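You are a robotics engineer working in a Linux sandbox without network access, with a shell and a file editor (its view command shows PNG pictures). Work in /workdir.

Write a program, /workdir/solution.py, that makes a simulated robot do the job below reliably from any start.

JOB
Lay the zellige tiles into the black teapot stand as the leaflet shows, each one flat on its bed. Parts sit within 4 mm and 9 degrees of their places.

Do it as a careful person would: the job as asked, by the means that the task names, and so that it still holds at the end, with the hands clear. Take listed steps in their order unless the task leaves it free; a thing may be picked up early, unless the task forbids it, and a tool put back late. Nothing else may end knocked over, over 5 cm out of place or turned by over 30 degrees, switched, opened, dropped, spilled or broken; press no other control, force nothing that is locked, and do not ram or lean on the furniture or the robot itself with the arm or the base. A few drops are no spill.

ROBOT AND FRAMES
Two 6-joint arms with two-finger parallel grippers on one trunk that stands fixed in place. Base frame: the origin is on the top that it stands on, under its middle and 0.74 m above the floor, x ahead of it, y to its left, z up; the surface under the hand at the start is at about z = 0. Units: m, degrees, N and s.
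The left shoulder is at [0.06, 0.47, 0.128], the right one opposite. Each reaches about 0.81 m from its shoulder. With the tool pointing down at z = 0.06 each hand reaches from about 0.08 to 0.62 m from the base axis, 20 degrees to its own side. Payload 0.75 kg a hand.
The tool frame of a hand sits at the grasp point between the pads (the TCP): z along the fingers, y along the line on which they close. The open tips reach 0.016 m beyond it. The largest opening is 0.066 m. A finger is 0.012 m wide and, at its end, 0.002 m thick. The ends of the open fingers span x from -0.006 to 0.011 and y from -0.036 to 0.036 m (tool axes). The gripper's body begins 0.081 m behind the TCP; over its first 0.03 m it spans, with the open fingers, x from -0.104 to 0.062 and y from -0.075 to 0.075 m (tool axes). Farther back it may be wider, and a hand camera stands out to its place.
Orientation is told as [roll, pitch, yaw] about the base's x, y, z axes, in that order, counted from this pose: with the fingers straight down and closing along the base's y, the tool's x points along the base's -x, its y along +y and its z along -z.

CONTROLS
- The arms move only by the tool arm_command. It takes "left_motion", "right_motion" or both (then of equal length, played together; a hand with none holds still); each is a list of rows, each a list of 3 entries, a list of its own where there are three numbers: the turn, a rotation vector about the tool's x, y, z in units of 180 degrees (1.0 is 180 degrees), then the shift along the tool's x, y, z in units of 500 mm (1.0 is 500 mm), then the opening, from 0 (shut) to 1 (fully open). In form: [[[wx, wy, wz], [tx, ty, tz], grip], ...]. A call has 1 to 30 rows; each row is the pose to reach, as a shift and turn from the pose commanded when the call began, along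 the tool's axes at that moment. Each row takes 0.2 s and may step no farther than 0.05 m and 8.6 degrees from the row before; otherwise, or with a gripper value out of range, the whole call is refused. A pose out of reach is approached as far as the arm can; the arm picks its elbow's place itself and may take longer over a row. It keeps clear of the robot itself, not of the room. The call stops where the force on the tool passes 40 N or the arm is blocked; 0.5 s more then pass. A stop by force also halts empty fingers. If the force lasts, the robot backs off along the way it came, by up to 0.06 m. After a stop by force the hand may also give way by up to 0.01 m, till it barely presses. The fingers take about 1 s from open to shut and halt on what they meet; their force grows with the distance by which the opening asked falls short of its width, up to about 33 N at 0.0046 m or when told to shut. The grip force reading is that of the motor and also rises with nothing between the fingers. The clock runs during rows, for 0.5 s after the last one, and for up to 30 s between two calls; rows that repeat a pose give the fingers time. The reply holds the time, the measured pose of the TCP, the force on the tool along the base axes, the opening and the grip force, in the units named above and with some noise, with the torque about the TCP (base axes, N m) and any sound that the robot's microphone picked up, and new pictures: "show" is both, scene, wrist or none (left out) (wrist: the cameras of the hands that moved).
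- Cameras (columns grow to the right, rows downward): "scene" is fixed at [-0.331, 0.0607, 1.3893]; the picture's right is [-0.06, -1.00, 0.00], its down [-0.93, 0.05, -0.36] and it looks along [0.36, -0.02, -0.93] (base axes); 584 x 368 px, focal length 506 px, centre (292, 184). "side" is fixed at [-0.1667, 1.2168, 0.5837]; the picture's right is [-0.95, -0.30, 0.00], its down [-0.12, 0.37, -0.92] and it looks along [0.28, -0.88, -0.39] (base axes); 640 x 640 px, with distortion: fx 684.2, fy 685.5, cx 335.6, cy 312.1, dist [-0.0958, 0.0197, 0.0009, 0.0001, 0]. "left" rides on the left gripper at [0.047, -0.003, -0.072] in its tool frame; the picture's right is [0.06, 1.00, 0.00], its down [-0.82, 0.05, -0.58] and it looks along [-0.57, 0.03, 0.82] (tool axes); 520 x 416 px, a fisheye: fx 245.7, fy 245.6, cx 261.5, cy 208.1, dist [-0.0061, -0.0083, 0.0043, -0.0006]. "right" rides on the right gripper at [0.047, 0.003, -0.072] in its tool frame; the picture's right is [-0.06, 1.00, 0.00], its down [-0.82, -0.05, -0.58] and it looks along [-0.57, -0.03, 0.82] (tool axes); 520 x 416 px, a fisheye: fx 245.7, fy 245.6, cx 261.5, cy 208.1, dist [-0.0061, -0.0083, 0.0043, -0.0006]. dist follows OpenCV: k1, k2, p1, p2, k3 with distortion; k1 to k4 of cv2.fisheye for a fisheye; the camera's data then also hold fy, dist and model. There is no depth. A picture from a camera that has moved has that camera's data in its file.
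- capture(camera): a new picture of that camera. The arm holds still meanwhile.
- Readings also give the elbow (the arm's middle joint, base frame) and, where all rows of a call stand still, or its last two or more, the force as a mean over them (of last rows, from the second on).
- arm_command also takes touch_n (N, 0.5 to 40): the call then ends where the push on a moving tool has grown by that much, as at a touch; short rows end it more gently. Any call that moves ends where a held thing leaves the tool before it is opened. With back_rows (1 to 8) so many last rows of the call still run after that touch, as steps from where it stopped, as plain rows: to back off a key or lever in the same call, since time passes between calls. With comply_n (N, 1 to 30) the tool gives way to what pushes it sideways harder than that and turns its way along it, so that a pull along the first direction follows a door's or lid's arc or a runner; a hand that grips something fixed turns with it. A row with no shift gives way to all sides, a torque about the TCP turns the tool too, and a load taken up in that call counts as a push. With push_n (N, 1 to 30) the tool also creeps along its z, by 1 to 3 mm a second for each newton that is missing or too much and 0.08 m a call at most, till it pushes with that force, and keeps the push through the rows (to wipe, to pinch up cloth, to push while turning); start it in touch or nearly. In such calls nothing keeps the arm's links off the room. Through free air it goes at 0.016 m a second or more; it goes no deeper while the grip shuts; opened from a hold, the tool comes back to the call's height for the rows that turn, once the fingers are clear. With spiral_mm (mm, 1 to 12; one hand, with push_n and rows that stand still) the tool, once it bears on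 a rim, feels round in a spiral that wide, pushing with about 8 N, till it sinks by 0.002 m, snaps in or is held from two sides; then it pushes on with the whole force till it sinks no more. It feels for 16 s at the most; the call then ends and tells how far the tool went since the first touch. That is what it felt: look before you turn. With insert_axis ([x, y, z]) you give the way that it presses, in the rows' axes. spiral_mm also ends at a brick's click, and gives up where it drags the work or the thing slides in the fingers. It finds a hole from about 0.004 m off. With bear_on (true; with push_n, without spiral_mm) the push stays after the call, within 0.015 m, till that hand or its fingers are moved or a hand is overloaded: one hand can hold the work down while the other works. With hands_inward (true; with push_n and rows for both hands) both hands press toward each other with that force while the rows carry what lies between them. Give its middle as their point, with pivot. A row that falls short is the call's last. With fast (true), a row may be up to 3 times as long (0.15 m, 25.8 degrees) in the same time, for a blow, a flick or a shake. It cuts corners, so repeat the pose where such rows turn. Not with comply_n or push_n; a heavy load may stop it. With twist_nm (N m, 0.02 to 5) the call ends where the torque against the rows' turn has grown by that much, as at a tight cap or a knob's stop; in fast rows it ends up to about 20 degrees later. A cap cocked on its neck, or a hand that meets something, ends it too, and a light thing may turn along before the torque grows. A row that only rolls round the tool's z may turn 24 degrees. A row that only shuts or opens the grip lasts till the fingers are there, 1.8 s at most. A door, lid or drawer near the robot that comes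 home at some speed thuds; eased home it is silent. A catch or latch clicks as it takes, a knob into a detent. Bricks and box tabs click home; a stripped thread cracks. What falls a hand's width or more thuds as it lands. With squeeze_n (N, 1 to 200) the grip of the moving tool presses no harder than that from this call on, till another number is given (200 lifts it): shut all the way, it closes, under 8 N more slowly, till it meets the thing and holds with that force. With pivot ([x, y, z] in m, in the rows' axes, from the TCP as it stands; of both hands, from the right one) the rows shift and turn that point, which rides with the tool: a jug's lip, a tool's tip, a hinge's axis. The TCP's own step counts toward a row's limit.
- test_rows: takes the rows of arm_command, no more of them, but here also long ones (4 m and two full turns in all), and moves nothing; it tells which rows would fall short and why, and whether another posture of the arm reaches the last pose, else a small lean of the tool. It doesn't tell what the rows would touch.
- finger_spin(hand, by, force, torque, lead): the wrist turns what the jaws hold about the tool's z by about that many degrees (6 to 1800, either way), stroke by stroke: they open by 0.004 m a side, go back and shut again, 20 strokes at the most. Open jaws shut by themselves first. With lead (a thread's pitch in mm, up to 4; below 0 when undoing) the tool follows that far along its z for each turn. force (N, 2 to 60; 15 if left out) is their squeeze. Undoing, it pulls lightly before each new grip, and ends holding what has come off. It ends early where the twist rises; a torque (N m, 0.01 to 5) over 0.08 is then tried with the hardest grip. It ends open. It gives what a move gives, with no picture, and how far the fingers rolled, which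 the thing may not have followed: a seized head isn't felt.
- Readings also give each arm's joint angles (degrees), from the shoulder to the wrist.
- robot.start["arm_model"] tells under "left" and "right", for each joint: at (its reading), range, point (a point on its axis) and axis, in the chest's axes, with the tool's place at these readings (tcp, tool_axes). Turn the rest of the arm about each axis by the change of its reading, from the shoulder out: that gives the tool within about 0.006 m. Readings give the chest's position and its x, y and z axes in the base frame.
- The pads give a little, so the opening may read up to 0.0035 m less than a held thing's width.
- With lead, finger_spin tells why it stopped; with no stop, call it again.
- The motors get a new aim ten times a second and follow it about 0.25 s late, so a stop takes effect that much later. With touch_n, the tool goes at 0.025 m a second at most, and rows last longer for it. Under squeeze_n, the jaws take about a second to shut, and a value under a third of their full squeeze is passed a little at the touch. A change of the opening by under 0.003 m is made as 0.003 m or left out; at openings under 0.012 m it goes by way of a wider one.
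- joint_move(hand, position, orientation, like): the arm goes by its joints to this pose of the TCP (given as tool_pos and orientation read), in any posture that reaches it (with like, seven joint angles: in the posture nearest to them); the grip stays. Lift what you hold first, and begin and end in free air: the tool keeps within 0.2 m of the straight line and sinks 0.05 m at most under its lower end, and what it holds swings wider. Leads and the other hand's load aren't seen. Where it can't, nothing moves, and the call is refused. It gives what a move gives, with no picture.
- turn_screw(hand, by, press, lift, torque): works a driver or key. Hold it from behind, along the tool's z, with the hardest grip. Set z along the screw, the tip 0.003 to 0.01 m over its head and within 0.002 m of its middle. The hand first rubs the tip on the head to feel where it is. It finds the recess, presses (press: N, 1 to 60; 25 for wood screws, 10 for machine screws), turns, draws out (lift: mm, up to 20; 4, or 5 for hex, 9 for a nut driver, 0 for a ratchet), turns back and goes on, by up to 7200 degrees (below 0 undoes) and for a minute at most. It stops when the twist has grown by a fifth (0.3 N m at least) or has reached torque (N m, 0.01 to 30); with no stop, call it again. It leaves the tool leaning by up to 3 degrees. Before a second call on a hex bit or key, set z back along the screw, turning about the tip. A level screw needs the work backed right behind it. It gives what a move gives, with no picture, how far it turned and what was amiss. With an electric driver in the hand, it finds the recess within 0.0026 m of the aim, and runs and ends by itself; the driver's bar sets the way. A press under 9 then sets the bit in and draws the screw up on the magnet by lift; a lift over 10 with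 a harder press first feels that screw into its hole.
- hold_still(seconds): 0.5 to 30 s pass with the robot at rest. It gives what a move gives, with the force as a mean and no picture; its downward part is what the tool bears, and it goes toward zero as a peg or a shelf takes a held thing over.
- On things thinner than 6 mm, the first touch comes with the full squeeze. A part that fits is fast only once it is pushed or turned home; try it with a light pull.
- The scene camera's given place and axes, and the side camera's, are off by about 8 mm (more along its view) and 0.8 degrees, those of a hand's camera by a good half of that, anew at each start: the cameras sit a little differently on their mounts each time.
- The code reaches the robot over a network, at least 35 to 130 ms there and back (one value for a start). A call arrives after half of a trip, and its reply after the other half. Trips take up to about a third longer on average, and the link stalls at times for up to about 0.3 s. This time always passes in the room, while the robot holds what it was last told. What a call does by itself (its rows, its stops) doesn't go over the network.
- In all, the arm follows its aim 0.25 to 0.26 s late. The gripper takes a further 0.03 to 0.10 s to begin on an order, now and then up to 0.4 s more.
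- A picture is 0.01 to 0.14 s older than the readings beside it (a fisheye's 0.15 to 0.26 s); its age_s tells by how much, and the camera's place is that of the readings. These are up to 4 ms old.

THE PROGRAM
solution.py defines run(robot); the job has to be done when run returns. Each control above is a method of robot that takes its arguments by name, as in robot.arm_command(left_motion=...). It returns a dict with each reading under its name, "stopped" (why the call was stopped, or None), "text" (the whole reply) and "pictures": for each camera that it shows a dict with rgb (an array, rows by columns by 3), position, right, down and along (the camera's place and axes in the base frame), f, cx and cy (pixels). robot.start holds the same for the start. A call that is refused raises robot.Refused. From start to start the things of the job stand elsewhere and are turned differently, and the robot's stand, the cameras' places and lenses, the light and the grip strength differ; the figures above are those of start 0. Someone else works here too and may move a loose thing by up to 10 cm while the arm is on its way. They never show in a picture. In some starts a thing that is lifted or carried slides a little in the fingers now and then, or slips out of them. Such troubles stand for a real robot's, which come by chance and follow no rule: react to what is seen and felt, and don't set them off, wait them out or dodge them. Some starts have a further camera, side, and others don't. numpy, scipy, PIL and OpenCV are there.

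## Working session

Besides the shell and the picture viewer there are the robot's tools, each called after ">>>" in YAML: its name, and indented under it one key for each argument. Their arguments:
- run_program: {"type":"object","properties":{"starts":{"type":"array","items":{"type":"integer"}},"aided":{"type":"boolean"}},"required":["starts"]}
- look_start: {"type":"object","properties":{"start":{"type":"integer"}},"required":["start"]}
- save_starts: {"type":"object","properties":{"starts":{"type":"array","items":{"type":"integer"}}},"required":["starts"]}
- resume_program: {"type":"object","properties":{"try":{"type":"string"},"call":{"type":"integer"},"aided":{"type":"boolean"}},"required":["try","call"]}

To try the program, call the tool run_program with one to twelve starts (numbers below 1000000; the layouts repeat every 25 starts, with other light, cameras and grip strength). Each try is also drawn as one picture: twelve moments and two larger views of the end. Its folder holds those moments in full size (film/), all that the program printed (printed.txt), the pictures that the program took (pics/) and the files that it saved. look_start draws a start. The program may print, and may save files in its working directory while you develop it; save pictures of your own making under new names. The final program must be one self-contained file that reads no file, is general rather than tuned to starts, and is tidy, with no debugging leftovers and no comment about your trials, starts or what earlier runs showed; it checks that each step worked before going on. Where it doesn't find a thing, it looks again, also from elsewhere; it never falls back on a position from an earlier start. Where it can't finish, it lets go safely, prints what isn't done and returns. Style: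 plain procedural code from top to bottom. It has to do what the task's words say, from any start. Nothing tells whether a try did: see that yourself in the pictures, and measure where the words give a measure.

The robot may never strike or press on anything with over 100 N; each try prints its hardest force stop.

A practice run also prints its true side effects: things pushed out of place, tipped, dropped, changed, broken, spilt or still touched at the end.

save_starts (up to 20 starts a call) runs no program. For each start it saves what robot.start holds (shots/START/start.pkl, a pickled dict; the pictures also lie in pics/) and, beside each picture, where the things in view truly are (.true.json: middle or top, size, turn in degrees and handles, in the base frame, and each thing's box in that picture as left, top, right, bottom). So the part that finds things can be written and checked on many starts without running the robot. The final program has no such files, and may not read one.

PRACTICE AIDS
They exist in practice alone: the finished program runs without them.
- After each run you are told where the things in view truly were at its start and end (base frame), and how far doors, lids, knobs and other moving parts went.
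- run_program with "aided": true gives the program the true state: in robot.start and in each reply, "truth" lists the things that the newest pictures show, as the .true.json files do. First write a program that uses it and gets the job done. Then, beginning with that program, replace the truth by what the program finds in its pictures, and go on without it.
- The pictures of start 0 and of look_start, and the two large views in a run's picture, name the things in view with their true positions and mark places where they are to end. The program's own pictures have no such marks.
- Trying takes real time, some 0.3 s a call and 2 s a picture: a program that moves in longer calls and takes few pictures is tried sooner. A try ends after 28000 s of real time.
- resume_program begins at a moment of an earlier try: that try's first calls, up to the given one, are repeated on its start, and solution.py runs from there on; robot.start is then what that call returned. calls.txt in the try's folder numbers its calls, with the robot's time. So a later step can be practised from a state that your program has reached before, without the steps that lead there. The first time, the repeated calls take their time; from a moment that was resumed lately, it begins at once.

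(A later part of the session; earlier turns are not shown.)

```bash
cd /workdir; cat dev/hook.py; grep -n "INSPECTED" -B22 runs/050_start9/log.txt | tail -26 | cut -c1-400
```

```text
# ======== dev hooks
import pickle,time,traceback,io,builtins
np.set_printoptions(precision=1,suppress=True,linewidth=200)
G=SimpleNamespace(log=[],pics=[],world=None,n=0,calls=0,truth=None,sb=[])
def LOG(*a): G.log.append(' '.join(str(x) for x in a))
def print(*a): LOG('PRINT call',G.calls,*a); G.sb.append(' '.join(map(str,a)))
def tw(T): return twist_of(T)*[1000,1000,1000,1/DEG,1/DEG,1/DEG]
def _wrap(name,post=None,pre=None):
    f=globals()[name]
    def g(*a,**k):
        if pre: pre(*a,**k)
        o=f(*a,**k)
        if post: post(o,*a,**k)
        return o
    globals()[name]=g
def _look(v,arm):
    p=dict(arm.reply['pictures'][arm.name]); p['rgb']=cv2.imencode('.png',np.asarray(p['rgb'],np.uint8))[1]
    w=G.world; v.idx=len(G.pics); v.pose0=v.pose; G.truth=arm.reply.get('truth')
    G.pics.append(dict(pic=p,tool=tool_pose(arm),mount=arm.mount,opening=arm.opening,arm=arm.name,truth=arm.reply.get('truth'),time=arm.reply['time'],fits=[],call=G.calls,
        laid=dict(w.laid) if w else {},stand=w.stand if w else None,leaflet=w.leaflet if w else None,load=(arm.load.kind,arm.load.pose) if arm.load else None))
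    LOG(f'  pic {v.idx} call {G.calls} t={arm.reply["time"]:.0f} {arm.name} tips',tips_of(tool_pose(arm))*1000,'open',round(arm.opening*1000,1))
_wrap('look',_look)
class Spy:
    def __init__(s,r): s.r=r; s.start=r.start; s.Refused=r.Refused
    def __getattr__(s,n):
        def f(**k):
            o=getattr(s.r,n)(**k); G.calls+=1
            if o.get('stopped'): LOG('  STOP call',G.calls,o['stopped'],'|',{k:v for k,v in o.items() if 'tool_pos' in k or 'grip_w' in k})
            for key,v in o.items():
                if any(x in key for x in ('sound','heard','microphone','short','reach')) and (n!='test_rows' or 'short' in key): LOG('  NOTE call',G.calls,key,str(v)[:140])
            return o
        return f
_wrap('fit_offsets',lambda o,w,s:LOG('   offsets',o,len(s),'shift',np.abs([tips_of(forward(a,q+a.offsets))-tips_of(forward(a,q)) for a,q,_,_ in s]).max(0)*1000))
_wrap('overview',lambda o,w:LOG('   overview',o[1][:2,3]*1000))
def _su(o,w): G.world=w; LOG('setup',[a.offsets/DEG for a in w.arms],tw(w.stand),tw(w.leaflet))
_wrap('set_up',_su)
_fp=fit_pose
def fit_pose(views,edges_at,pose,*a,**k):
    o=_fp(views,edges_at,pose,*a,**k); G.last=o
    for view in views:
        if G.world is not None and hasattr(view,'idx'):
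            e=moved_edges(view.pose0@inv(view.pose)@o.pose,edges_at(o.pose,apply(inv(o.pose),view.pose[:3,3])))[:,:3].astype(np.float32)
            F=G.pics[view.idx]['fits']; F.append(((o.pose,o.share,o.count),e))
    return o
_wrap('survey',lambda o,w,*a:LOG('survey',{k:sum(t.kind==k for t in w.loose) for k in OUTLINE}))
_wrap('plan',lambda j,w,k:LOG('PLAN',k,None if j is None else f'{j.arm.name} cost {j.cost:.1f} {j.tile.pose[:3,3]*1000} yaw {yaw_of(j.tile.pose)/DEG:.0f} w {j.width*1000:.0f} at {tips_of(j.in_tile)[:2]*1000} pitch {180-tilt_of(j.upright)/DEG:.0f} lean {np.linalg.norm(turn_of(inv(j.upright)@j.in_tile))/DEG:.0f} direct {j.direct} room {room_from_robot(j.tile.pose@j.in_tile,min(j.width+.015,.066))*1000:.0f}'))
_wrap('take',lambda o,w,j:LOG(' take',o,tw(j.arm.load.pose@j.upright) if o else '',round(j.arm.opening*1000,1)))
def _h0(v,arm): G.h=arm.load.pose
def _h1(o,v,arm):
    f=[x for x in G.pics[v.idx]['fits'] if np.allclose(x[0][0],tool_pose(arm)@arm.load.pose)][0]; n=len(G.pics[v.idx]['fits']); G.pics[v.idx]['fits']=[f]
    LOG('   held d',tw(frame(-FINGERTIPS)@arm.load.pose@inv(G.h)@frame(FINGERTIPS)),f'{f[0][1]:.2f} n{n}','tile',(tool_pose(arm)@arm.load.pose)[:3,3]*1000)
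_wrap('see_held',_h1,_h0)
_wrap('see_stand',lambda o,w,v,e,s:LOG('   stand d',tw(inv(e)@o),round(G.last.share,2),round(G.last.count)))
_wrap('look_at_stand',lambda o,w,*a:LOG('   look_at_stand',tw(w.stand),round(G.last.share,2),round(G.last.count)))
_wrap('best_stopover',lambda o,*a:LOG(' stopover',None if o is None else (tips_of(o)*1000,round(slant_of(o)/DEG),round(tilt_of(o@a[1].load.pose)/DEG))))
_wrap('recover',None,lambda w,a:LOG('RECOVER',a.name,'opening',a.opening))
_wrap('press_home',None,lambda w,k,p,e:LOG('PRESS home',(e-p[:2,3])*1000))
_wrap('drag_clear',None,lambda w,k,p:LOG('PRESS drag',k,p[:3,3]*1000,round(yaw_of(p)/DEG)))
_wrap('inspect',lambda o,w:LOG('INSPECTED',len(w.laid),truth_errors(G.truth) if G.truth else ''))
_st=settle
def settle(arm,goal,across,up,*a):
    c=G.calls; o=_st(arm,goal,across,up,*a); LOG('    settle z',round(tips_of(goal)[2]*1000,1),is_near(tool_pose(arm),goal,1.7*across,1.7*up),G.calls-c,o*[1000,1000,1000,1/DEG,1/DEG,1/DEG],'F',arm.reply[arm.name+'_force']); return o
def truth_errors(tr,only=None):
    st=[t for t in tr if 'stand' in t['name']]
    if not st: return
    S=flat(*st[0]['centre'][:2],0,yaw_of(G.world.stand)+wrap(st[0]['yaw']*DEG-yaw_of(G.world.stand),EIGHTH)); out=[]
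    for t in tr:
        if 'tile' not in t['name']: continue
        P=inv(S)@flat(*t['centre'],t['yaw']*DEG)
        if np.hypot(*P[:2,3])>0.12: continue
        k={'star':'star','peta':'blue','diam':'white'}[t['name'][:4]]
        sl=min(SLOTS[k]+(SLOTS['green'] if k=='blue' else []),key=lambda s:gap(slot_pose(s),P)); E=inv(slot_pose(sl))@P
        if only is None or only==sl: out.append(f"{t['name'][0]}({E[0,3]*1000:.1f},{E[1,3]*1000:.1f},{wrap(yaw_of(E),SYMMETRY[k])/DEG:.0f}d,z{t['centre'][2]*1000:.0f},t{t['tilt']})")
    return ' '.join(out)
_wrap('error_in_slot',lambda o,w,vs,kind,slot,*a,**k:LOG(' SEATED',len(vs),is_seated(kind,o),kind,round(slot[1]/DEG),tw(inv(slot_pose(slot))@G.last.pose),f'{G.last.share:.2f} {G.last.count:.0f}',truth_errors(G.truth,slot) if G.truth else ''))
_wrap('search',None,lambda w,k:LOG('SEARCH',k,w.handled_at.get(k)))
_wrap('rescue',lambda o,*a:LOG(' rescue ->',o),lambda w,k,s,*a:LOG(' rescue',k,np.array(s)*1000))
def near_truth(c):
    T=[t for g in G.pics[-6:] for t in (g['truth'] or []) if 'tile' in t['name']]
    if not T: return ''
    st=[t for g in G.pics[-6:] for t in g['truth'] if 'stand' in t['name']]
    off=np.r_[np.array(st[-1]['centre'][:2])-G.world.stand[:2,3],0] if st else 0
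    t=min(T[::-1],key=lambda t:np.linalg.norm(t['centre']-off-c)); return f"truth {t['name'][:4]} err {(c+off-t['centre'])*1000} tilt {t['tilt']}"
def _fs(o,w,ev,kind,place):
    c=apply(o.pose,(0,0,-THICK/2)); LOG('   stray',kind,c*1000,f'r {gap(frame(c),G.world.stand)*1000:.0f} tilt {tilt_of(o.pose)/DEG:.0f} score {o.score*1e6:.0f} share {o.share:.2f}',near_truth(c) if o.share>.3 else '')
    w=G.world; G.pics[-1].setdefault('strays',[]).append(dict(kind=kind,pose=o.pose,share=o.share,n=len(ev),place=place,loose=[(t.kind,t.pose) for t in w.loose]))
_wrap('fit_stray',_fs)
_wrap('plan_fetch',lambda j,w,s:(LOG('FETCH',None if j is None else f'{j.arm.name} cost {j.cost:.1f} w {j.width*1000:.0f} open {j.opening*1000:.0f} tool {slant_of(j.goal)/DEG:.0f} slant {slant_of(j.in_tile)/DEG:.0f} at {tips_of(j.in_tile)*1000}'),G.pics[-1].update(fetch=(s.kind,s.pose))))
_wrap('plan_pluck',lambda j,w,s,p,a:LOG('FETCH pluck',j and (j.arm.name,tips_of(j.in_tile)*1000,round(j.width*1000))))
_wrap('put_down',None,lambda w,a:LOG(' put_down opening',round(a.opening*1000,1)))
_pl=play
def play(arm,aims,**k):
    try: return _pl(arm,aims,**k)
    except Setback: LOG('  PLAYFAIL q-aim',(arm.q-aims[-1])/DEG,'q',arm.q/DEG,len(aims),arm.reply['text'][:100].replace('\n',' ')); raise
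_run=run
def run(robot):
    t0=time.process_time()
    try: _run(Spy(robot))
    except BaseException: LOG(traceback.format_exc()); builtins.print(traceback.format_exc()[-400:])
    finally:
        open('log.txt','w').write('\n'.join(G.log)+'\n'); pickle.dump(G.pics,open('pics.pkl','wb'))
        builtins.print('laid',len(G.world.laid) if G.world else None,'cpu',round(time.process_time()-t0),'setbacks',len(G.sb))
1177- SEATED 3 True white 180 [-0.8  0.1 -0.2  0.5  0.7  0. ] 0.97 128 d(-0.5,2.0,1d,z25,t0)
1178:INSPECTED 16 s(1.0,-2.0,3d,z25,t0) p(-1.4,3.7,1d,z25,t0) d(1.6,0.7,0d,z25,t0) d(3.0,0.7,0d,z25,t0) p(0.6,-0.7,2d,z25,t0) d(0.5,1.0,1d,z25,t0) d(0.9,0.0,0d,z25,t0) d(-1.5,0.0,-5d,z25,t0) p(1.2,0.6,-1d,z25,t0) d(-0.5,2.0,1d,z25,t0) p(0.6,0.7,-4d,z25,t0) d(-0.5,0.0,1d,z25,t0) p(0.1,-2.0,4d,z25,t0) p(0.6,0.7,0d,z25,t0)
--
1285-   look_at_stand [290.1  94.4   0.    0.    0.   -0.9] 0.61 558
1286-  pic 346 call 1707 t=2542 left tips [289.9  95.9 129.9] open 66.0
1287-   look_at_stand [290.1  94.4   0.    0.    0.   -0.9] 0.63 634
1288-  pic 347 call 1710 t=2550 left tips [290.9  91.7 128.9] open 66.0
1289-   look_at_stand [290.1  94.4   0.    0.    0.   -0.9] 0.62 606
1290- SEATED 3 True star 0 [ 0.  -1.2  0.   0.  -0.6  0.2] 0.87 281 s(0.0,-3.0,1d,z25,t0)
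1291- SEATED 3 True blue 112 [ 1.7  0.2 -0.2  0.2  1.2 -4.7] 0.91 169 p(0.6,0.7,-4d,z25,t0)
1292- SEATED 3 True blue 202 [-1.5  0.8  0.4  1.5  1.2 -0.3] 0.84 154 p(-1.4,3.7,1d,z25,t0)
1293- SEATED 3 True blue 292 [ 0.2  0.  -0.2  1.9 -0.5  0.1] 0.88 158 
1294- SEATED 3 True blue 22 [-1.  -1.9  0.4 -1.9  0.8  4.1] 0.65 119 p(-1.3,-3.9,7d,z25,t0)
1295- SEATED 3 True green 158 [ 1.2 -2.2 -0.7 -0.1 -0.9  0.3] 0.83 133 p(0.6,-0.7,2d,z25,t0)
1296- SEATED 3 True green 247 [ 0.4 -1.1  0.7  1.   1.  -1. ] 0.91 162 p(1.2,0.6,-1d,z25,t0)
1297- SEATED 3 True white 135 [ 2.3 -0.8 -1.1 -0.3  0.1 -0.6] 0.91 192 d(0.9,1.4,0d,z25,t0)
1298- SEATED 3 True white 225 [ 2.5 -1.3  0.6  1.7 -0.8 -1.2] 0.99 175 d(3.0,0.7,0d,z25,t0)
1299- SEATED 3 True white 270 [-0.4  0.4  0.8  0.6  1.5  0.2] 0.98 194 d(0.5,1.0,1d,z25,t0)
1300- SEATED 3 True green 68 [ 0.6  2.4  0.1  1.4  2.2 -0.9] 0.88 155 p(-0.5,2.1,-0d,z25,t0)
1301- SEATED 3 True white 90 [ 1.   0.9 -0.5 -0.1 -0.5 -3.9] 0.98 151 d(-0.5,1.0,-3d,z25,t0)
1302- SEATED 3 True white 315 [ 0.1 -0.5 -0.7  0.6 -0.3  0.7] 0.88 116 d(0.9,-1.4,1d,z25,t0)
1303- SEATED 3 True green 337 [ 0.  -1.3 -0.5 -0.3 -0.5  2.9] 0.71 103 
1304- SEATED 3 True white 0 [ 0.3 -0.7 -0.4  0.2 -0.4  5.9] 0.73 128 d(-0.5,-2.0,7d,z25,t0)
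1305- SEATED 3 True white 180 [-0.9 -0.1 -0.1  0.3  0.6  0.1] 0.99 130 d(-1.5,2.0,1d,z25,t0)
1306- SEATED 3 True white 45 [-2.2 -0.5  1.7 -0.2  2.7  5.8] 0.79 142 d(-2.6,-2.1,6d,z25,t0)
1307:INSPECTED 17 s(0.0,-3.0,1d,z25,t0) p(-1.4,3.7,1d,z25,t0) d(0.9,1.4,0d,z25,t0) d(3.0,0.7,0d,z25,t0) p(0.6,-0.7,2d,z25,t0) d(0.5,1.0,1d,z25,t0) d(0.9,-1.4,1d,z25,t0) d(-0.5,1.0,-3d,z25,t0) p(1.2,0.6,-1d,z25,t0) d(-1.5,2.0,1d,z25,t0) p(0.6,0.7,-4d,z25,t0) d(-0.5,-2.0,7d,z25,t0) d(-2.6,-2.1,6d,z25,t0) p(-0.5,2.1,-0d,z25,t0) p(-1.3,-3.9,7d,z25,t0)
```

```bash
cd /workdir; cat dev/p2_vision.py
```

```text
# ---------------------------------------------------------------- cameras and outline fitting

def given_pose(picture):
    u, _, v = np.linalg.svd(np.array([picture["right"], picture["down"], picture["along"]], float).T)
    T = frame(picture["position"])
    T[:3, :3] = u @ v
    return T


def make_view(picture, pose):
    """A picture with its lens, the best known pose of its camera, and the pixels that show the table."""
    rgb = cv2.GaussianBlur(np.asarray(picture["rgb"], np.float32), (0, 0), 0.6)
    view = SimpleNamespace(rgb=rgb, pose=pose, fisheye=picture.get("model") == "fisheye", dist=picture.get("dist"),
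                           focal=np.array([picture["f"], picture.get("fy", picture["f"])]),
                           centre=np.array([picture["cx"], picture["cy"]]), clear=np.zeros(rgb.shape[:2], np.uint8))
    view.channels = [*np.moveaxis(rgb, -1, 0), np.maximum(rgb.min(-1) - 175, 0)]
    view.clear[2:-2, 2:-2] = 1
    if view.fisheye:
        rows, cols = np.indices(view.clear.shape)
        view.clear[np.hypot(cols - view.centre[0], rows - view.centre[1]) > 1.05 * view.focal[0]] = 0
    return view


def project(view, points):
    c = (np.asarray(points, float) - view.pose[:3, 3]) @ view.pose[:3, :3]
    r = np.hypot(c[..., 0], c[..., 1]) + 1e-12
    if view.fisheye:
        angle = np.arctan2(r, c[..., 2])
        scale = angle * np.polyval(np.r_[view.dist[::-1], 1], angle ** 2) / r
    else:
        scale = 1 / np.maximum(c[..., 2], 1e-6)
    return view.centre + view.focal * c[..., :2] * scale[..., None]


def is_clear(view, pixels):
    at = np.clip(np.round(pixels), 0, np.array(view.clear.shape[::-1]) - 1).astype(int)
    return view.clear[at[..., 1], at[..., 0]] > 0


def cover(view, corners, margin):
    """Marks the pixels that a polygon in space takes up as not clear."""
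    border = np.concatenate([np.linspace(a, b, 12) for a, b in zip(corners, np.roll(corners, -1, 0))])
    pixels = np.round(project(view, border)).astype(np.int32)
    cv2.fillPoly(view.clear, [pixels], 0)
    cv2.polylines(view.clear, [pixels], True, 0, 2 * margin + 1)


def cover_fingers(view, tool, opening):
    far = np.array([0, 0.2, 0])
    for corners in ([TIP_FRONT, TIP_OUTER, 1.6 * BACK_OUTER - 0.6 * TIP_OUTER, ROOT_REAR, TIP_REAR],
                    [KNUCKLE, KNUCKLE + far, ROOT_REAR + far, ROOT_REAR],
                    [ROOT_REAR, ROOT_REAR + far, (-0.1, 0.2, -0.1), (-0.03, 0.003, -0.1)]):
        for side in (1, -1):
            cover(view, apply(tool, (np.array(corners) + (0, opening / 2, 0)) * (1, side, 1)), 2)


def covered_by_tile(view, kind, pose):
    """A copy of the view without the pixels of a tile."""
    view = SimpleNamespace(**{**vars(view), "clear": view.clear.copy()})
    top, bottom = (apply(pose, at_height(OUTLINE[kind], z)) for z in (0, -THICK))
    cover(view, top, 3)
    for i in range(len(top)):
        cover(view, np.array([top[i - 1], top[i], bottom[i], bottom[i - 1]]), 3)
    return view


def along_outline(outline, step, margin):
    """Points on the sides of a counter-clockwise outline, with the outward normals."""
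    points, normals = [], []
    for a, b in zip(outline, np.roll(outline, -1, 0)):
        length = np.linalg.norm(b - a)
        way = (b - a) / length
        s = np.linspace(margin, length - margin, max(2, round((length - 2 * margin) / step) + 1))
        points.append(a + s[:, None] * way)
        normals.append(np.tile([way[1], -way[0], 0.0], (len(s), 1)))
    return np.concatenate(points), np.concatenate(normals)


def edge_set(points, normals, mix, weight=1.0):
    """One row for each edge point: place, direction of the edge, way out of the thing, weight, colour mix."""
    return np.c_[points, np.cross((0, 0, 1), normals), normals, np.tile([weight, *mix], (len(points), 1))]


def moved_edges(T, edges):
    return np.c_[apply(T, edges[:, :3]), edges[:, 3:6] @ T[:3, :3].T, edges[:, 6:9] @ T[:3, :3].T, edges[:, 9:]]


def find_edges(view, edges, reach):
    """Seeks each edge across its line in the picture; gives the pixel, the normal there and a weight."""
    pixels = project(view, edges[:, :3])
    way = project(view, edges[:, :3] + 1e-4 * edges[:, 3:6]) - pixels
    way /= np.linalg.norm(way, axis=1, keepdims=True)
    normal = np.c_[way[:, 1], -way[:, 0]]
    normal *= np.sign(np.sum((project(view, edges[:, :3] + 1e-4 * edges[:, 6:9]) - pixels) * normal, 1))[:, None]
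    steps = np.arange(-np.ceil(2 * reach) - 3, np.ceil(2 * reach) + 4) / 2
    spots = pixels[:, None, None] + normal[:, None, None] * steps[:, None] + way[:, None, None] * np.arange(-1, 2)[:, None, None]
    profile = sum(share[:, None] * map_coordinates(channel, (spots[..., 1], spots[..., 0]), order=1).mean(1)
                  for share, channel in zip(edges[:, 10:].T, view.channels))
    fall, steps = profile[:, :-4] - profile[:, 4:], steps[2:-2]
    best = 1 + np.argmax(fall[:, 1:-1] * (1 - 0.4 * (steps[1:-1] / reach) ** 2), 1)
    rows = np.arange(len(best))
    for _ in range(2):
        best = np.clip(best + np.argmax([fall[rows, best + k] for k in (-1, 0, 1)], 0) - 1, 1, len(steps) - 2)
    a, b, c = (fall[rows, best + k] for k in (-1, 0, 1))
    offset = steps[best] + 0.25 * np.clip((a - c) / np.minimum(a - 2 * b + c, -1e-9), -1, 1)
    found = pixels + normal * offset[:, None]
    usable = is_clear(view, pixels)
    strength = np.clip((b - 4) / 10, 0, 1) * (b >= a) * (b >= c) * is_clear(view, found)
    return found, normal, strength * usable, usable


def edge_misses(view, pose, points, found, normal):
    """By how many pixels the points miss their edges, and how that changes with the pose."""
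    pixels = project(view, apply(pose, points))
    slope = np.stack([np.sum((project(view, apply(pose, points + 1e-5 * e)) - pixels) * normal, 1) / 1e-5 for e in np.eye(3)], 1)
    return np.c_[np.sum((found - pixels) * normal, 1), slope, np.cross(points, slope)]


def fit_pose(views, edges_at, pose, spread, reaches, prior=None):
    """Moves a rigid thing until its edges lie on those in the pictures.

    edges_at(pose, eye) gives the edges to be seen from a point, both in the thing's frame; spread is how far the pose may
    be off the prior along and about its own axes. Also tells which share of the edges in view match, and how many points.
    """
    prior, pull = pose if prior is None else prior, 1 / np.square(spread)
    for reach in reaches:
        matches, weights, strengths = [], [], []
        for view in views:
            edges = edges_at(pose, apply(inv(pose), view.pose[:3, 3]))
            if len(edges) >= 6:
                found, normal, strength, usable = find_edges(view, moved_edges(pose, edges), reach)
                matches.append((view, edges[:, :3], found, normal))
                weights, strengths = np.r_[weights, edges[:, 9] * usable], np.r_[strengths, strength]
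        if not np.any(weights):
            return SimpleNamespace(pose=pose, share=0, count=0)
        for scale in np.geomspace(max(reach / 2, 0.5), max(reach / 6, 0.3), 4):
            table = np.concatenate([edge_misses(view, pose, *match) for view, *match in matches])
            miss, J = table[:, 0], table[:, 1:]
            weight = weights * strengths / (1 + (miss / scale) ** 2) ** 2 / (2 * scale) ** 2
            gradient = J.T @ (weight * miss) + pull * twist_of(inv(pose) @ prior)
            step = np.linalg.solve(J.T @ (J * weight[:, None]) + np.diag(pull), gradient)
            pose = pose @ frame(step[:3], step[3:])
    matched = (strengths > 0.2) / (1 + (miss / 0.75) ** 4)
    return SimpleNamespace(pose=pose, share=np.average(matched, weights=weights), count=matched.sum())


def best_fit(fits):
    return max(fits, key=lambda fit: fit.count)


def band_width(points, normals, eye, height):
    """How many pixels wide an upright face looks in a hand's camera; below zero where it is turned away."""
    return 246 * height * np.sum((eye - points) * normals, 1) / np.sum((eye - points) ** 2, 1)


def tile_edges(kind, eye):
    """The border of a tile's glaze as seen from the eye. A tile's frame sits in the middle of its top."""
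    points, normals = along_outline(OUTLINE[kind], 1.2 * MM, 1.5 * MM)
    top, seam = at_height(points, 0), at_height(points, -GLAZE)
    band = band_width(top, normals, eye, GLAZE)
    return np.concatenate([edge_set(top[band < 0.3], normals[band < 0.3], CONTRAST[kind]),
                           edge_set(seam[band > 2], normals[band > 2], SEAM_CONTRAST[kind], 0.3)])


def height_map(laid):
    """Heights over the stand, in its frame, at 0.5 mm a cell."""
    heights = np.zeros((480, 480), np.float32)
    shapes = [(polar(STAND_RADIUS, np.arange(90) * 4 * DEG), RIM_Z), (RECESS, BED_Z)]
    shapes += [(outline_at(kind, pose), pose[2, 3]) for kind, pose in laid]
    for outline, z in shapes:
        cv2.fillPoly(heights, [np.round((outline * 2000 + 240) * 8).astype(np.int32)], float(z), shift=3)
    return heights


def height_at(heights, points):
    cell = np.clip(np.round(points[..., :2] * 2000 + 240), 0, 479).astype(int)
    return heights[cell[..., 1], cell[..., 0]]


def in_sight(heights, points, eye):
    climb = np.arange(1.5, 19, 0.75)[:, None] * MM
    path = points + (eye - points) * (climb / (eye[2] - points[:, 2]))[..., None]
    return np.all(height_at(heights, path) < path[..., 2], 0)


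def ring_edges(eye):
    ring = at_height(polar(1.0, np.arange(240) * 1.5 * DEG), 0)
    ring = ring[ring @ eye < STAND_RADIUS]
    return edge_set(ring * STAND_RADIUS + (0, 0, RING_Z), ring, CONTRAST["rim"])


def stand_edges(laid, heights, eye):
    """The edges of the stand and of the tiles in it as seen from the eye, in the stand's frame."""
    outer = ring_edges(eye)
    points, normals = along_outline(RECESS, 1.5 * MM, 2 * MM)
    top, foot = at_height(points, RIM_Z), at_height(points, BED_Z)
    wall = band_width(top, -normals, eye, RIM_Z - BED_Z)
    beside = np.where(wall[:, None] > 0, foot, top) - 2 * MM * normals
    behind = beside + (beside - eye) * ((beside[:, 2] - BED_Z) / (eye[2] - beside[:, 2]))[:, None]
    bare = (height_at(heights, behind - 3 * MM * normals) < BED_Z + MM) & in_sight(heights, behind, eye)
    lit = (wall > 2.5) & in_sight(heights, top - 0.5 * MM * normals - (0, 0, 2 * MM), eye)
    sets = [outer[in_sight(heights, outer[:, :3] + (0, 0, RIM_Z - RING_Z), eye)],
            edge_set(top[bare & (wall < 0)], normals[bare & (wall < 0)], CONTRAST["bed"]),
            edge_set(foot[bare & (wall > 0)], normals[bare & (wall > 0)], CONTRAST["bed"], 0.3),
            edge_set(top[lit], -normals[lit], CONTRAST["bed"])]
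    for kind, pose in laid:
        edges = moved_edges(pose, tile_edges(kind, apply(inv(pose), eye)))
        edges[:, 9] *= 0.3
        sets.append(edges[in_sight(heights, edges[:, :3] + 0.7 * MM * edges[:, 6:9], eye)])
    return np.concatenate(sets)


def finger_edges(opening):
    sets = []
    for a, b, span, count, out in ((TIP_OUTER, BACK_OUTER, (0.03, 0.75), 24, (1, 0.3, 0.5)),
                                   (TIP_FRONT, TIP_REAR, (0.15, 0.85), 8, (0, -1, 0)),
                                   (TIP_REAR, ROOT_REAR, (0.03, 0.9), 30, (0, -1, 0))):
        points = a + np.linspace(*span, count)[:, None] * (b - a) + (0, opening / 2, 0)
        for side in (1, -1):
            rest = np.r_[(b - a) / np.linalg.norm(b - a) * (1, side, 1), np.multiply(out, (1, side, 1)), 1, CONTRAST["rim"]]
            sets.append(np.c_[points * (1, side, 1), np.tile(rest, (count, 1))])
    return np.concatenate(sets)


def find_mount(picture, nominal, opening):
    """Where the hand's camera truly sits, from the outline of the open fingers, and how well that matched."""
    view = make_view(picture, np.eye(4))
    edges = finger_edges(opening)
    shifts = np.array(list(itertools.product(np.arange(-15, 16), np.arange(-10, 11), np.arange(-14, 15, 2)))) * MM
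    view.pose = nominal
    red = cv2.GaussianBlur(np.log(view.rgb[..., 0] + 8), (0, 0), 1.2)
    inner, outer = (project(view, (edges[::2, :3] + d * edges[::2, 6:9])[None] + shifts[:, None]) for d in (-0.7 * MM, 0.7 * MM))
    inner, outer = (map_coordinates(red, (p[..., 1], p[..., 0]), order=1) for p in (inner, outer))
    start = frame(shifts[np.argmax(np.clip(outer - inner, -0.8, 0.8).mean(1))])
    tool = fit_pose([view], lambda *_: edges, start, [5 * MM] * 3 + [0.35 * DEG] * 3, (4, 3, 2, 1.5), np.eye(4))
    return inv(tool.pose) @ nominal, tool.share


def top_view(view, centre, half, cell, z):
    """The picture as a map of a level plane: colours, which cells are seen, and the cells' places."""
    x, y = (c + np.arange(-h, h + cell / 2, cell) for c, h in zip(centre, half))
    places = np.stack(np.meshgrid(x, y), -1)
    pixels = project(view, at_height(places, z)).astype(np.float32)
    return cv2.remap(view.rgb, pixels[..., 0], pixels[..., 1], cv2.INTER_LINEAR), is_clear(view, pixels), places


def seek_stand(view, centre, half):
    """The stand's rough place within a window, as a grey ring with wood round it."""
    cell = 2 * MM
    rgb, seen, places = top_view(view, centre, np.add(half, 0.13), cell, RIM_Z)
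    warmth = (rgb[..., 0] - rgb[..., 2]) / (rgb[..., 0] + rgb[..., 2] + 10)
    is_wood = np.clip((warmth / np.percentile(warmth[seen], 75) - 0.68) * 5, -1, 1) * seen
    radius = np.linalg.norm(np.stack(np.meshgrid(*[np.arange(-62, 63) * cell] * 2), -1), axis=-1)
    ring = 1.0 * ((radius > STAND_RADIUS) & (radius < 0.124)) - ((radius < STAND_RADIUS) & (radius > 0.08))
    score = cv2.filter2D(is_wood.astype(np.float32), -1, ring / np.abs(ring).sum(), borderType=cv2.BORDER_CONSTANT)
    return frame((*places[np.unravel_index(np.argmax(score), score.shape)], 0))


def fit_stand(view, laid, pose, spread, reaches):
    heights = height_map(laid)
    return fit_pose([view], lambda _, eye: stand_edges(laid, heights, eye), pose, spread, reaches)


def lock_on_stand(view, rough, laid):
    """The stand's pose from a rough place, at whichever turn matches best."""
    spread = [15 * MM] * 3 + [4 * DEG] * 3
    pose = fit_pose([view], lambda _, eye: ring_edges(eye), rough, spread, (20, 14, 9, 6)).pose
    for turns in (np.arange(-4, 5) * 5 * DEG, np.arange(8 if len(laid) > 1 else 1) * EIGHTH):
        fit = best_fit(fit_stand(view, laid, pose @ flat(0, 0, 0, turn), spread, (9, 6, 4, 2.5, 1.5)) for turn in turns)
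        pose = fit.pose
    return fit


def leaflet_points(across, up):
    """Points on the leaflet, which leans back, counted from the middle of its lower edge."""
    across, up = np.broadcast_arrays(across, up)
    return np.stack([up * np.sin(LEAFLET_LEAN), across, up * np.cos(LEAFLET_LEAN)], -1)


def seek_leaflet(view):
    """The leaflet's pose, as the one with white paper inside its border and wood outside."""
    warmth = (view.rgb[..., 0] - view.rgb[..., 2]) / (view.rgb[..., 0] + view.rgb[..., 2] + 10)
    table, seen, _ = top_view(view, (0.3, 0), (0.25, 0.45), 5 * MM, 0)
    wood = np.median(table[seen], 0)
    is_paper = np.clip(3 - 5 * warmth * (wood[0] + wood[2] + 10) / (wood[0] - wood[2]), 0, 1) * (view.rgb[..., 2] > 1.1 * wood[2])
    half = LEAFLET_WIDTH / 2
    across, up = np.linspace(-0.96, 0.96, 30) * half, np.linspace(0.03, 0.9, 15) * LEAFLET_HEIGHT
    inner, outer = (np.concatenate([leaflet_points(across, d), leaflet_points(half - d, up), leaflet_points(d - half, up)])
                    for d in (6 * MM, -10 * MM))
    best = (-np.inf, None)
    shifts = at_height(list(itertools.product(np.arange(0.42, 0.66, 0.005), np.arange(-0.3, 0.3, 0.005))), 0)
    for yaw in np.arange(-24, 25, 2) * DEG:
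        pixels = (project(view, apply(flat(0, 0, 0, yaw), points) + shifts[:, None]) for points in (inner, outer))
        inside, outside = (map_coordinates(is_paper, (p[..., 1], p[..., 0]), order=0, cval=np.nan) for p in pixels)
        score = np.nansum(inside - outside, 1)
        if score.max() > best[0]:
            best = (score.max(), flat(*shifts[np.argmax(score)], yaw))
    return best[1]
```

```bash
cd /workdir/dev; cat lib.py | head -60; ls -t t*.py | head -3; cat t43.py; cat p4_moves.py | sed -n 1,400p | grep -n "def look" -A25
```

```text
import numpy as np, cv2, json, pickle
from scipy.spatial.transform import Rotation as Rot
from scipy.ndimage import map_coordinates
from scipy.optimize import least_squares
def loadpic(path):
    d=json.load(open(path.replace('.png','.json'))); d['rgb']=cv2.imread(path)[:,:,::-1].copy()
    return d
def campose(p):
    R=np.array([p['right'],p['down'],p['along']],float).T
    U,_,V=np.linalg.svd(R); T=np.eye(4); T[:3,:3]=U@V; T[:3,3]=p['position']; return T
def proj(p,T,X):
    c=(X-T[:3,3])@T[:3,:3]
    r=np.hypot(c[...,0],c[...,1])+1e-12
    if p.get('model')=='fisheye':
        th=np.arctan2(r,c[...,2]); k=p['dist']; t2=th*th
        s=th*(1+t2*(k[0]+t2*(k[1]+t2*(k[2]+t2*k[3]))))/r
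    else: s=1/c[...,2]
    return np.stack([p['cx']+p['f']*s*c[...,0],p['cy']+p.get('fy',p['f'])*s*c[...,1]],-1)
def pert(T,d):
    D=T.copy(); D[:3,:3]=Rot.from_rotvec(d[3:6]).as_matrix()@T[:3,:3]; D[:3,3]=T[:3,3]+d[:3]; return D
def pol(r,a): return np.array([r*np.cos(a),r*np.sin(a)])
def recess(r1,r2,r3,a3):
    P=[]
    for k in range(8):
        b=k*np.pi/4
        P+=[pol(r1,b),pol(r3,b+a3),pol(r2,b+np.pi/8),pol(r3,b+np.pi/4-a3)]
    return np.array(P)
def rays(p,T,uv):
    uv=np.asarray(uv,float)
    x=(uv[...,0]-p['cx'])/p['f']; y=(uv[...,1]-p['cy'])/p.get('fy',p['f'])
    if p.get('model')=='fisheye':
        rd=np.hypot(x,y)+1e-12; th=rd.copy(); k=p['dist']
        for _ in range(6):
            t2=th*th; th=rd/(1+t2*(k[0]+t2*(k[1]+t2*(k[2]+t2*k[3]))))
        d=np.stack([np.sin(th)*x/rd,np.sin(th)*y/rd,np.cos(th)],-1)
    else: d=np.stack([x,y,np.ones_like(x)],-1)
    return d@T[:3,:3].T
def onplane(p,T,uv,z):
    d=rays(p,T,uv); return T[:3,3]+d*((z-T[2,3])/d[...,2])[...,None]
def polysamp(P,step,margin=0.0015):
    """edge index, fraction"""
    I=[];F=[]
    for i in range(len(P)):
        L=np.linalg.norm(P[(i+1)%len(P)]-P[i]); n=max(2,int((L-2*margin)/step)+1)
        for f in np.linspace(margin/L,1-margin/L,n): I.append(i);F.append(f)
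    return np.array(I),np.array(F)
def polypts(P,I,F):
    A=P[I];B=P[(I+1)%len(P)]; t=(B-A)/np.linalg.norm(B-A,axis=1)[:,None]
    return A+(B-A)*F[:,None],np.c_[t[:,1],-t[:,0]]
def search(img,uv,n,rng,sign=None):
    s=np.arange(-rng-1,rng+1.01,0.25); t=np.c_[-n[:,1],n[:,0]]
    prof=0
    for o in (-1,0,1):
        q=uv[:,None]+n[:,None]*s[None,:,None]+t[:,None]*o
        prof=prof+map_coordinates(img,[q[...,1],q[...,0]],order=1,mode='nearest')/3
    g=prof[:,8:]-prof[:,:-8]; s=s[4:-4]
    g=np.abs(g) if sign is None else g*np.asarray(sign).reshape(-1,1)
    j=g[:,1:-1].argmax(1)+1; r=np.arange(len(j)); a,b,c=g[r,j-1],g[r,j],g[r,j+1]
    ok=(b>=a)&(b>=c)
    d=s[j]+0.25*0.5*(a-c)/np.minimum(a-2*b+c,-1e-9)
t43.py
tail5.py
t42.py
import sys,pickle,time; sys.path.insert(0,'/workdir')
from solution import *
np.set_printoptions(precision=1,suppress=True,linewidth=200)
for d,kind,pose in (('047_start362','white',flat(.1775,.445,.016,131*DEG)),('047_start338','white',flat(.0722,-.343,.016,152*DEG)),('047_start333','green',flat(.199,-.564,.016,-114*DEG)),('047_start370','white',flat(.136,.366,.016,160*DEG))):
    P=pickle.load(open(f'../runs/{d}/pics.pkl','rb'))[-1]
    arms=[SimpleNamespace(name=n,shoulder=SHOULDERS[n],side=np.sign(SHOULDERS[n][1]),offsets=np.zeros(6)) for n in SHOULDERS]
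    for a in arms: a.q=joints_for(a,resting_pose(a))
    w=SimpleNamespace(arms=arms,stand=P['stand'],leaflet=P['leaflet'],laid={},failed=[],loose=[SimpleNamespace(kind=kind,pose=pose)])
    print(d)
    for i in range(7):
        t=time.time(); j=plan(w,kind)
        if j is None: print(None); break
        print(f'  cost {j.cost:.1f} w {j.width*1000:.0f} at {tips_of(j.in_tile)[:2]*1000} pitch {180-tilt_of(j.upright)/DEG:.0f} lean {np.linalg.norm(turn_of(inv(j.upright)@j.in_tile))/DEG:.0f} direct {j.direct} room {room_from_robot(j.tile.pose@j.in_tile,min(j.width+.015,.066))*1000:.0f}  t {time.time()-t:.1f}')
        w.failed.append((j.arm,pose@j.in_tile))
```

```bash
cd /workdir/dev; grep -n "^def look(" -A16 p*.py; grep -n "def views_from" -A16 p*.py; cat p1_shapes.py | sed -n 1,80p; ls -d ../runs/*/pics.pkl | wc -l; for r in 030 031 032 033 034 035 036 037 038 039 040 041 042 043 044 045 046 047 048 049 050; do echo -n "$r:"; grep -l "^INSPECTED 17 s" ../runs/${r}_*/log.txt 2>/dev/null | wc -l; done
```

```text
p3_arms.py:135:def look(arm):
p3_arms.py-136-    play(arm, [arm.aim], show="wrist")
p3_arms.py-137-    view = make_view(arm.reply["pictures"][arm.name], tool_pose(arm) @ arm.mount)
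p3_arms.py-138-    cover_fingers(view, tool_pose(arm), arm.opening)
p3_arms.py-139-    return view
p3_arms.py-140-
p3_arms.py-141-
p3_arms.py-142-def aim_for(arm, q):
p3_arms.py-143-    """The aim that brings the joints to these angles in spite of their friction, but never pushes hard."""
p3_arms.py-144-    allowance = np.array([0.4, 0.2, 0.3, 0.8, 0.8, 1.2]) * DEG
p3_arms.py-145-    way, lag = q - arm.q, np.clip(arm.q - arm.aim, LEAST_LAG - allowance, MOST_LAG + allowance)
p3_arms.py-146-    return q - np.select([way > 1e-4, way < -1e-4], [np.minimum(lag, arm.lag_rising), np.maximum(lag, arm.lag_falling)], lag)
p3_arms.py-147-
p3_arms.py-148-
p3_arms.py-149-def is_allowed(arm, aims):
p3_arms.py-150-    """Asks the robot whether it would follow these aims."""
p3_arms.py-151-    picks = np.unique(np.linspace(0, len(aims) - 1, 30).round().astype(int))
p4_moves.py:73:def views_from(world, arm, goals):
p4_moves.py-74-    """Takes a picture, with the fingers open, from each of the poses that the hand has a clear way to."""
p4_moves.py-75-    for goal in goals:
p4_moves.py-76-        if not arm.load:
p4_moves.py-77-            arm.grip = 1.0
p4_moves.py-78-        with contextlib.suppress(NoWay):
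p4_moves.py-79-            travel(world, arm, goal)
p4_moves.py-80-            yield look(arm)
p4_moves.py-81-
p4_moves.py-82-
p4_moves.py-83-def rise(arm, height=CRUISE_Z):
p4_moves.py-84-    """Lifts the hand straight up until the fingertips are at least that high."""
p4_moves.py-85-    here = tool_pose(arm)
p4_moves.py-86-    if tips_of(here)[2] < height - 4 * MM:
p4_moves.py-87-        nudge(arm, shifted(here, z=height - tips_of(here)[2]))
p4_moves.py-88-
p4_moves.py-89-


# ---------------------------------------------------------------- the stand, the tiles and the fingers

STAND_RADIUS, RING_Z, RIM_Z, BED_Z = 104 * MM, 24.2 * MM, 26 * MM, 17.7 * MM
THICK, GLAZE = 16 * MM, 6 * MM
TOP_Z = BED_Z + THICK
LEAFLET_WIDTH, LEAFLET_HEIGHT, LEAFLET_LEAN = 0.42, 0.297, 30 * DEG


def star_outline(tip):
    return polar(np.tile([tip, tip * 0.76537], 8), np.arange(16) * EIGHTH / 2)


def petal_outline(length, width):
    a, b = length / 2, width / 2
    return np.array([(a, 0), (a - b, b), (0.41421 * b - a, b), (-a, 0), (0.41421 * b - a, -b), (a - b, -b)])


def diamond_outline(length):
    return np.array([(1, 0), (0, 0.41421), (-1, 0), (0, -0.41421)]) * length / 2


RECESS = polar(np.tile([88.5, 61.05, 71.65, 61.05], 8) * MM, np.arange(32) * EIGHTH / 4)
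OUTLINE = {"star": star_outline(29.85 * MM), "blue": petal_outline(44.45 * MM, 21.9 * MM),
           "green": petal_outline(44.45 * MM, 21.9 * MM), "white": diamond_outline(51.4 * MM)}
SYMMETRY = {"star": EIGHTH, "blue": 2 * np.pi, "green": 2 * np.pi, "white": np.pi}
# Slots by kind, in the order of laying and in the stand's frame: distance from the middle and direction.
SLOTS = {"star": [(0.0, 0.0)],
         "blue": [(47.3 * MM, (0.5 + k) * EIGHTH) for k in (0, 2, 4, 6)],
         "green": [(47.3 * MM, (0.5 + k) * EIGHTH) for k in (1, 3, 5, 7)],
         "white": [(58.5 * MM, k * EIGHTH) for k in range(8)]}
# Mixes of red, green, blue and glare in which a thing stands out from whatever may lie beside it.
CONTRAST = {"star": (0.3, 0.7, -1.0, 1.5), "blue": (-0.7, -0.3, 1.0, 0.8), "green": (-0.8, 1.0, -0.2, 0.8),
            "white": (0.0, 0.4, 0.6, 0.0), "bed": (0.35, 0.35, 0.3, 0.0), "rim": (-0.8, -0.2, 0.0, 0.0)}
# The same for a glaze against the clay below it. Brightness will not do for white, as it also falls toward a shaded side.
SEAM_CONTRAST = {**CONTRAST, "white": (-0.85, 0.0, 1.0, 0.0)}


def slot_pose(slot, outward=0.0, bottom=BED_Z):
    return flat(*polar(slot[0] + outward, slot[1]), bottom + THICK, slot[1])


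def outline_at(kind, pose):
    return apply(pose, at_height(OUTLINE[kind], 0))[:, :2]


def corners_of(kind):
    return np.concatenate([at_height(OUTLINE[kind], z) for z in (0, -THICK)])


# Corners of the finger on the tool's +y side, with y counted from half the opening.
FINGERTIPS = np.array([3.35, 0, 15.9]) * MM
TIP_FRONT, TIP_REAR = np.array([8.2, 0, 15.9]) * MM, np.array([-1.5, 0, 15.9]) * MM
TIP_OUTER, BACK_OUTER = np.array([8.2, 2.06, 15.9]) * MM, np.array([14.35, 14.93, -14.4]) * MM
ROOT_REAR, KNUCKLE = np.array([-23.35, 6.03, -44.4]) * MM, np.array([24.0, 0.0, -36.0]) * MM


def finger_points(opening):
    """Points along the edges of both fingers, in the tool's frame."""
    outer = np.array([TIP_OUTER, BACK_OUTER])
    edges = [(TIP_FRONT, KNUCKLE), (TIP_REAR, ROOT_REAR), outer, outer * (-1, 1, 1) + (2 * FINGERTIPS[0], 0, 0)]
    shares = np.linspace(0, 1, 8)[:, None] ** 2
    points = np.concatenate([a + shares * (b - a) for a, b in edges] + [[FINGERTIPS]]) + (0, opening / 2, 0)
    return np.concatenate([points, points * (1, -1, 1)])
151
030:4
031:0
032:12
033:11
034:0
035:5
036:5
037:0
038:0
039:3
040:6
041:0
042:0
043:1
044:0
045:0
046:0
047:8
048:6
049:1
050:5
```

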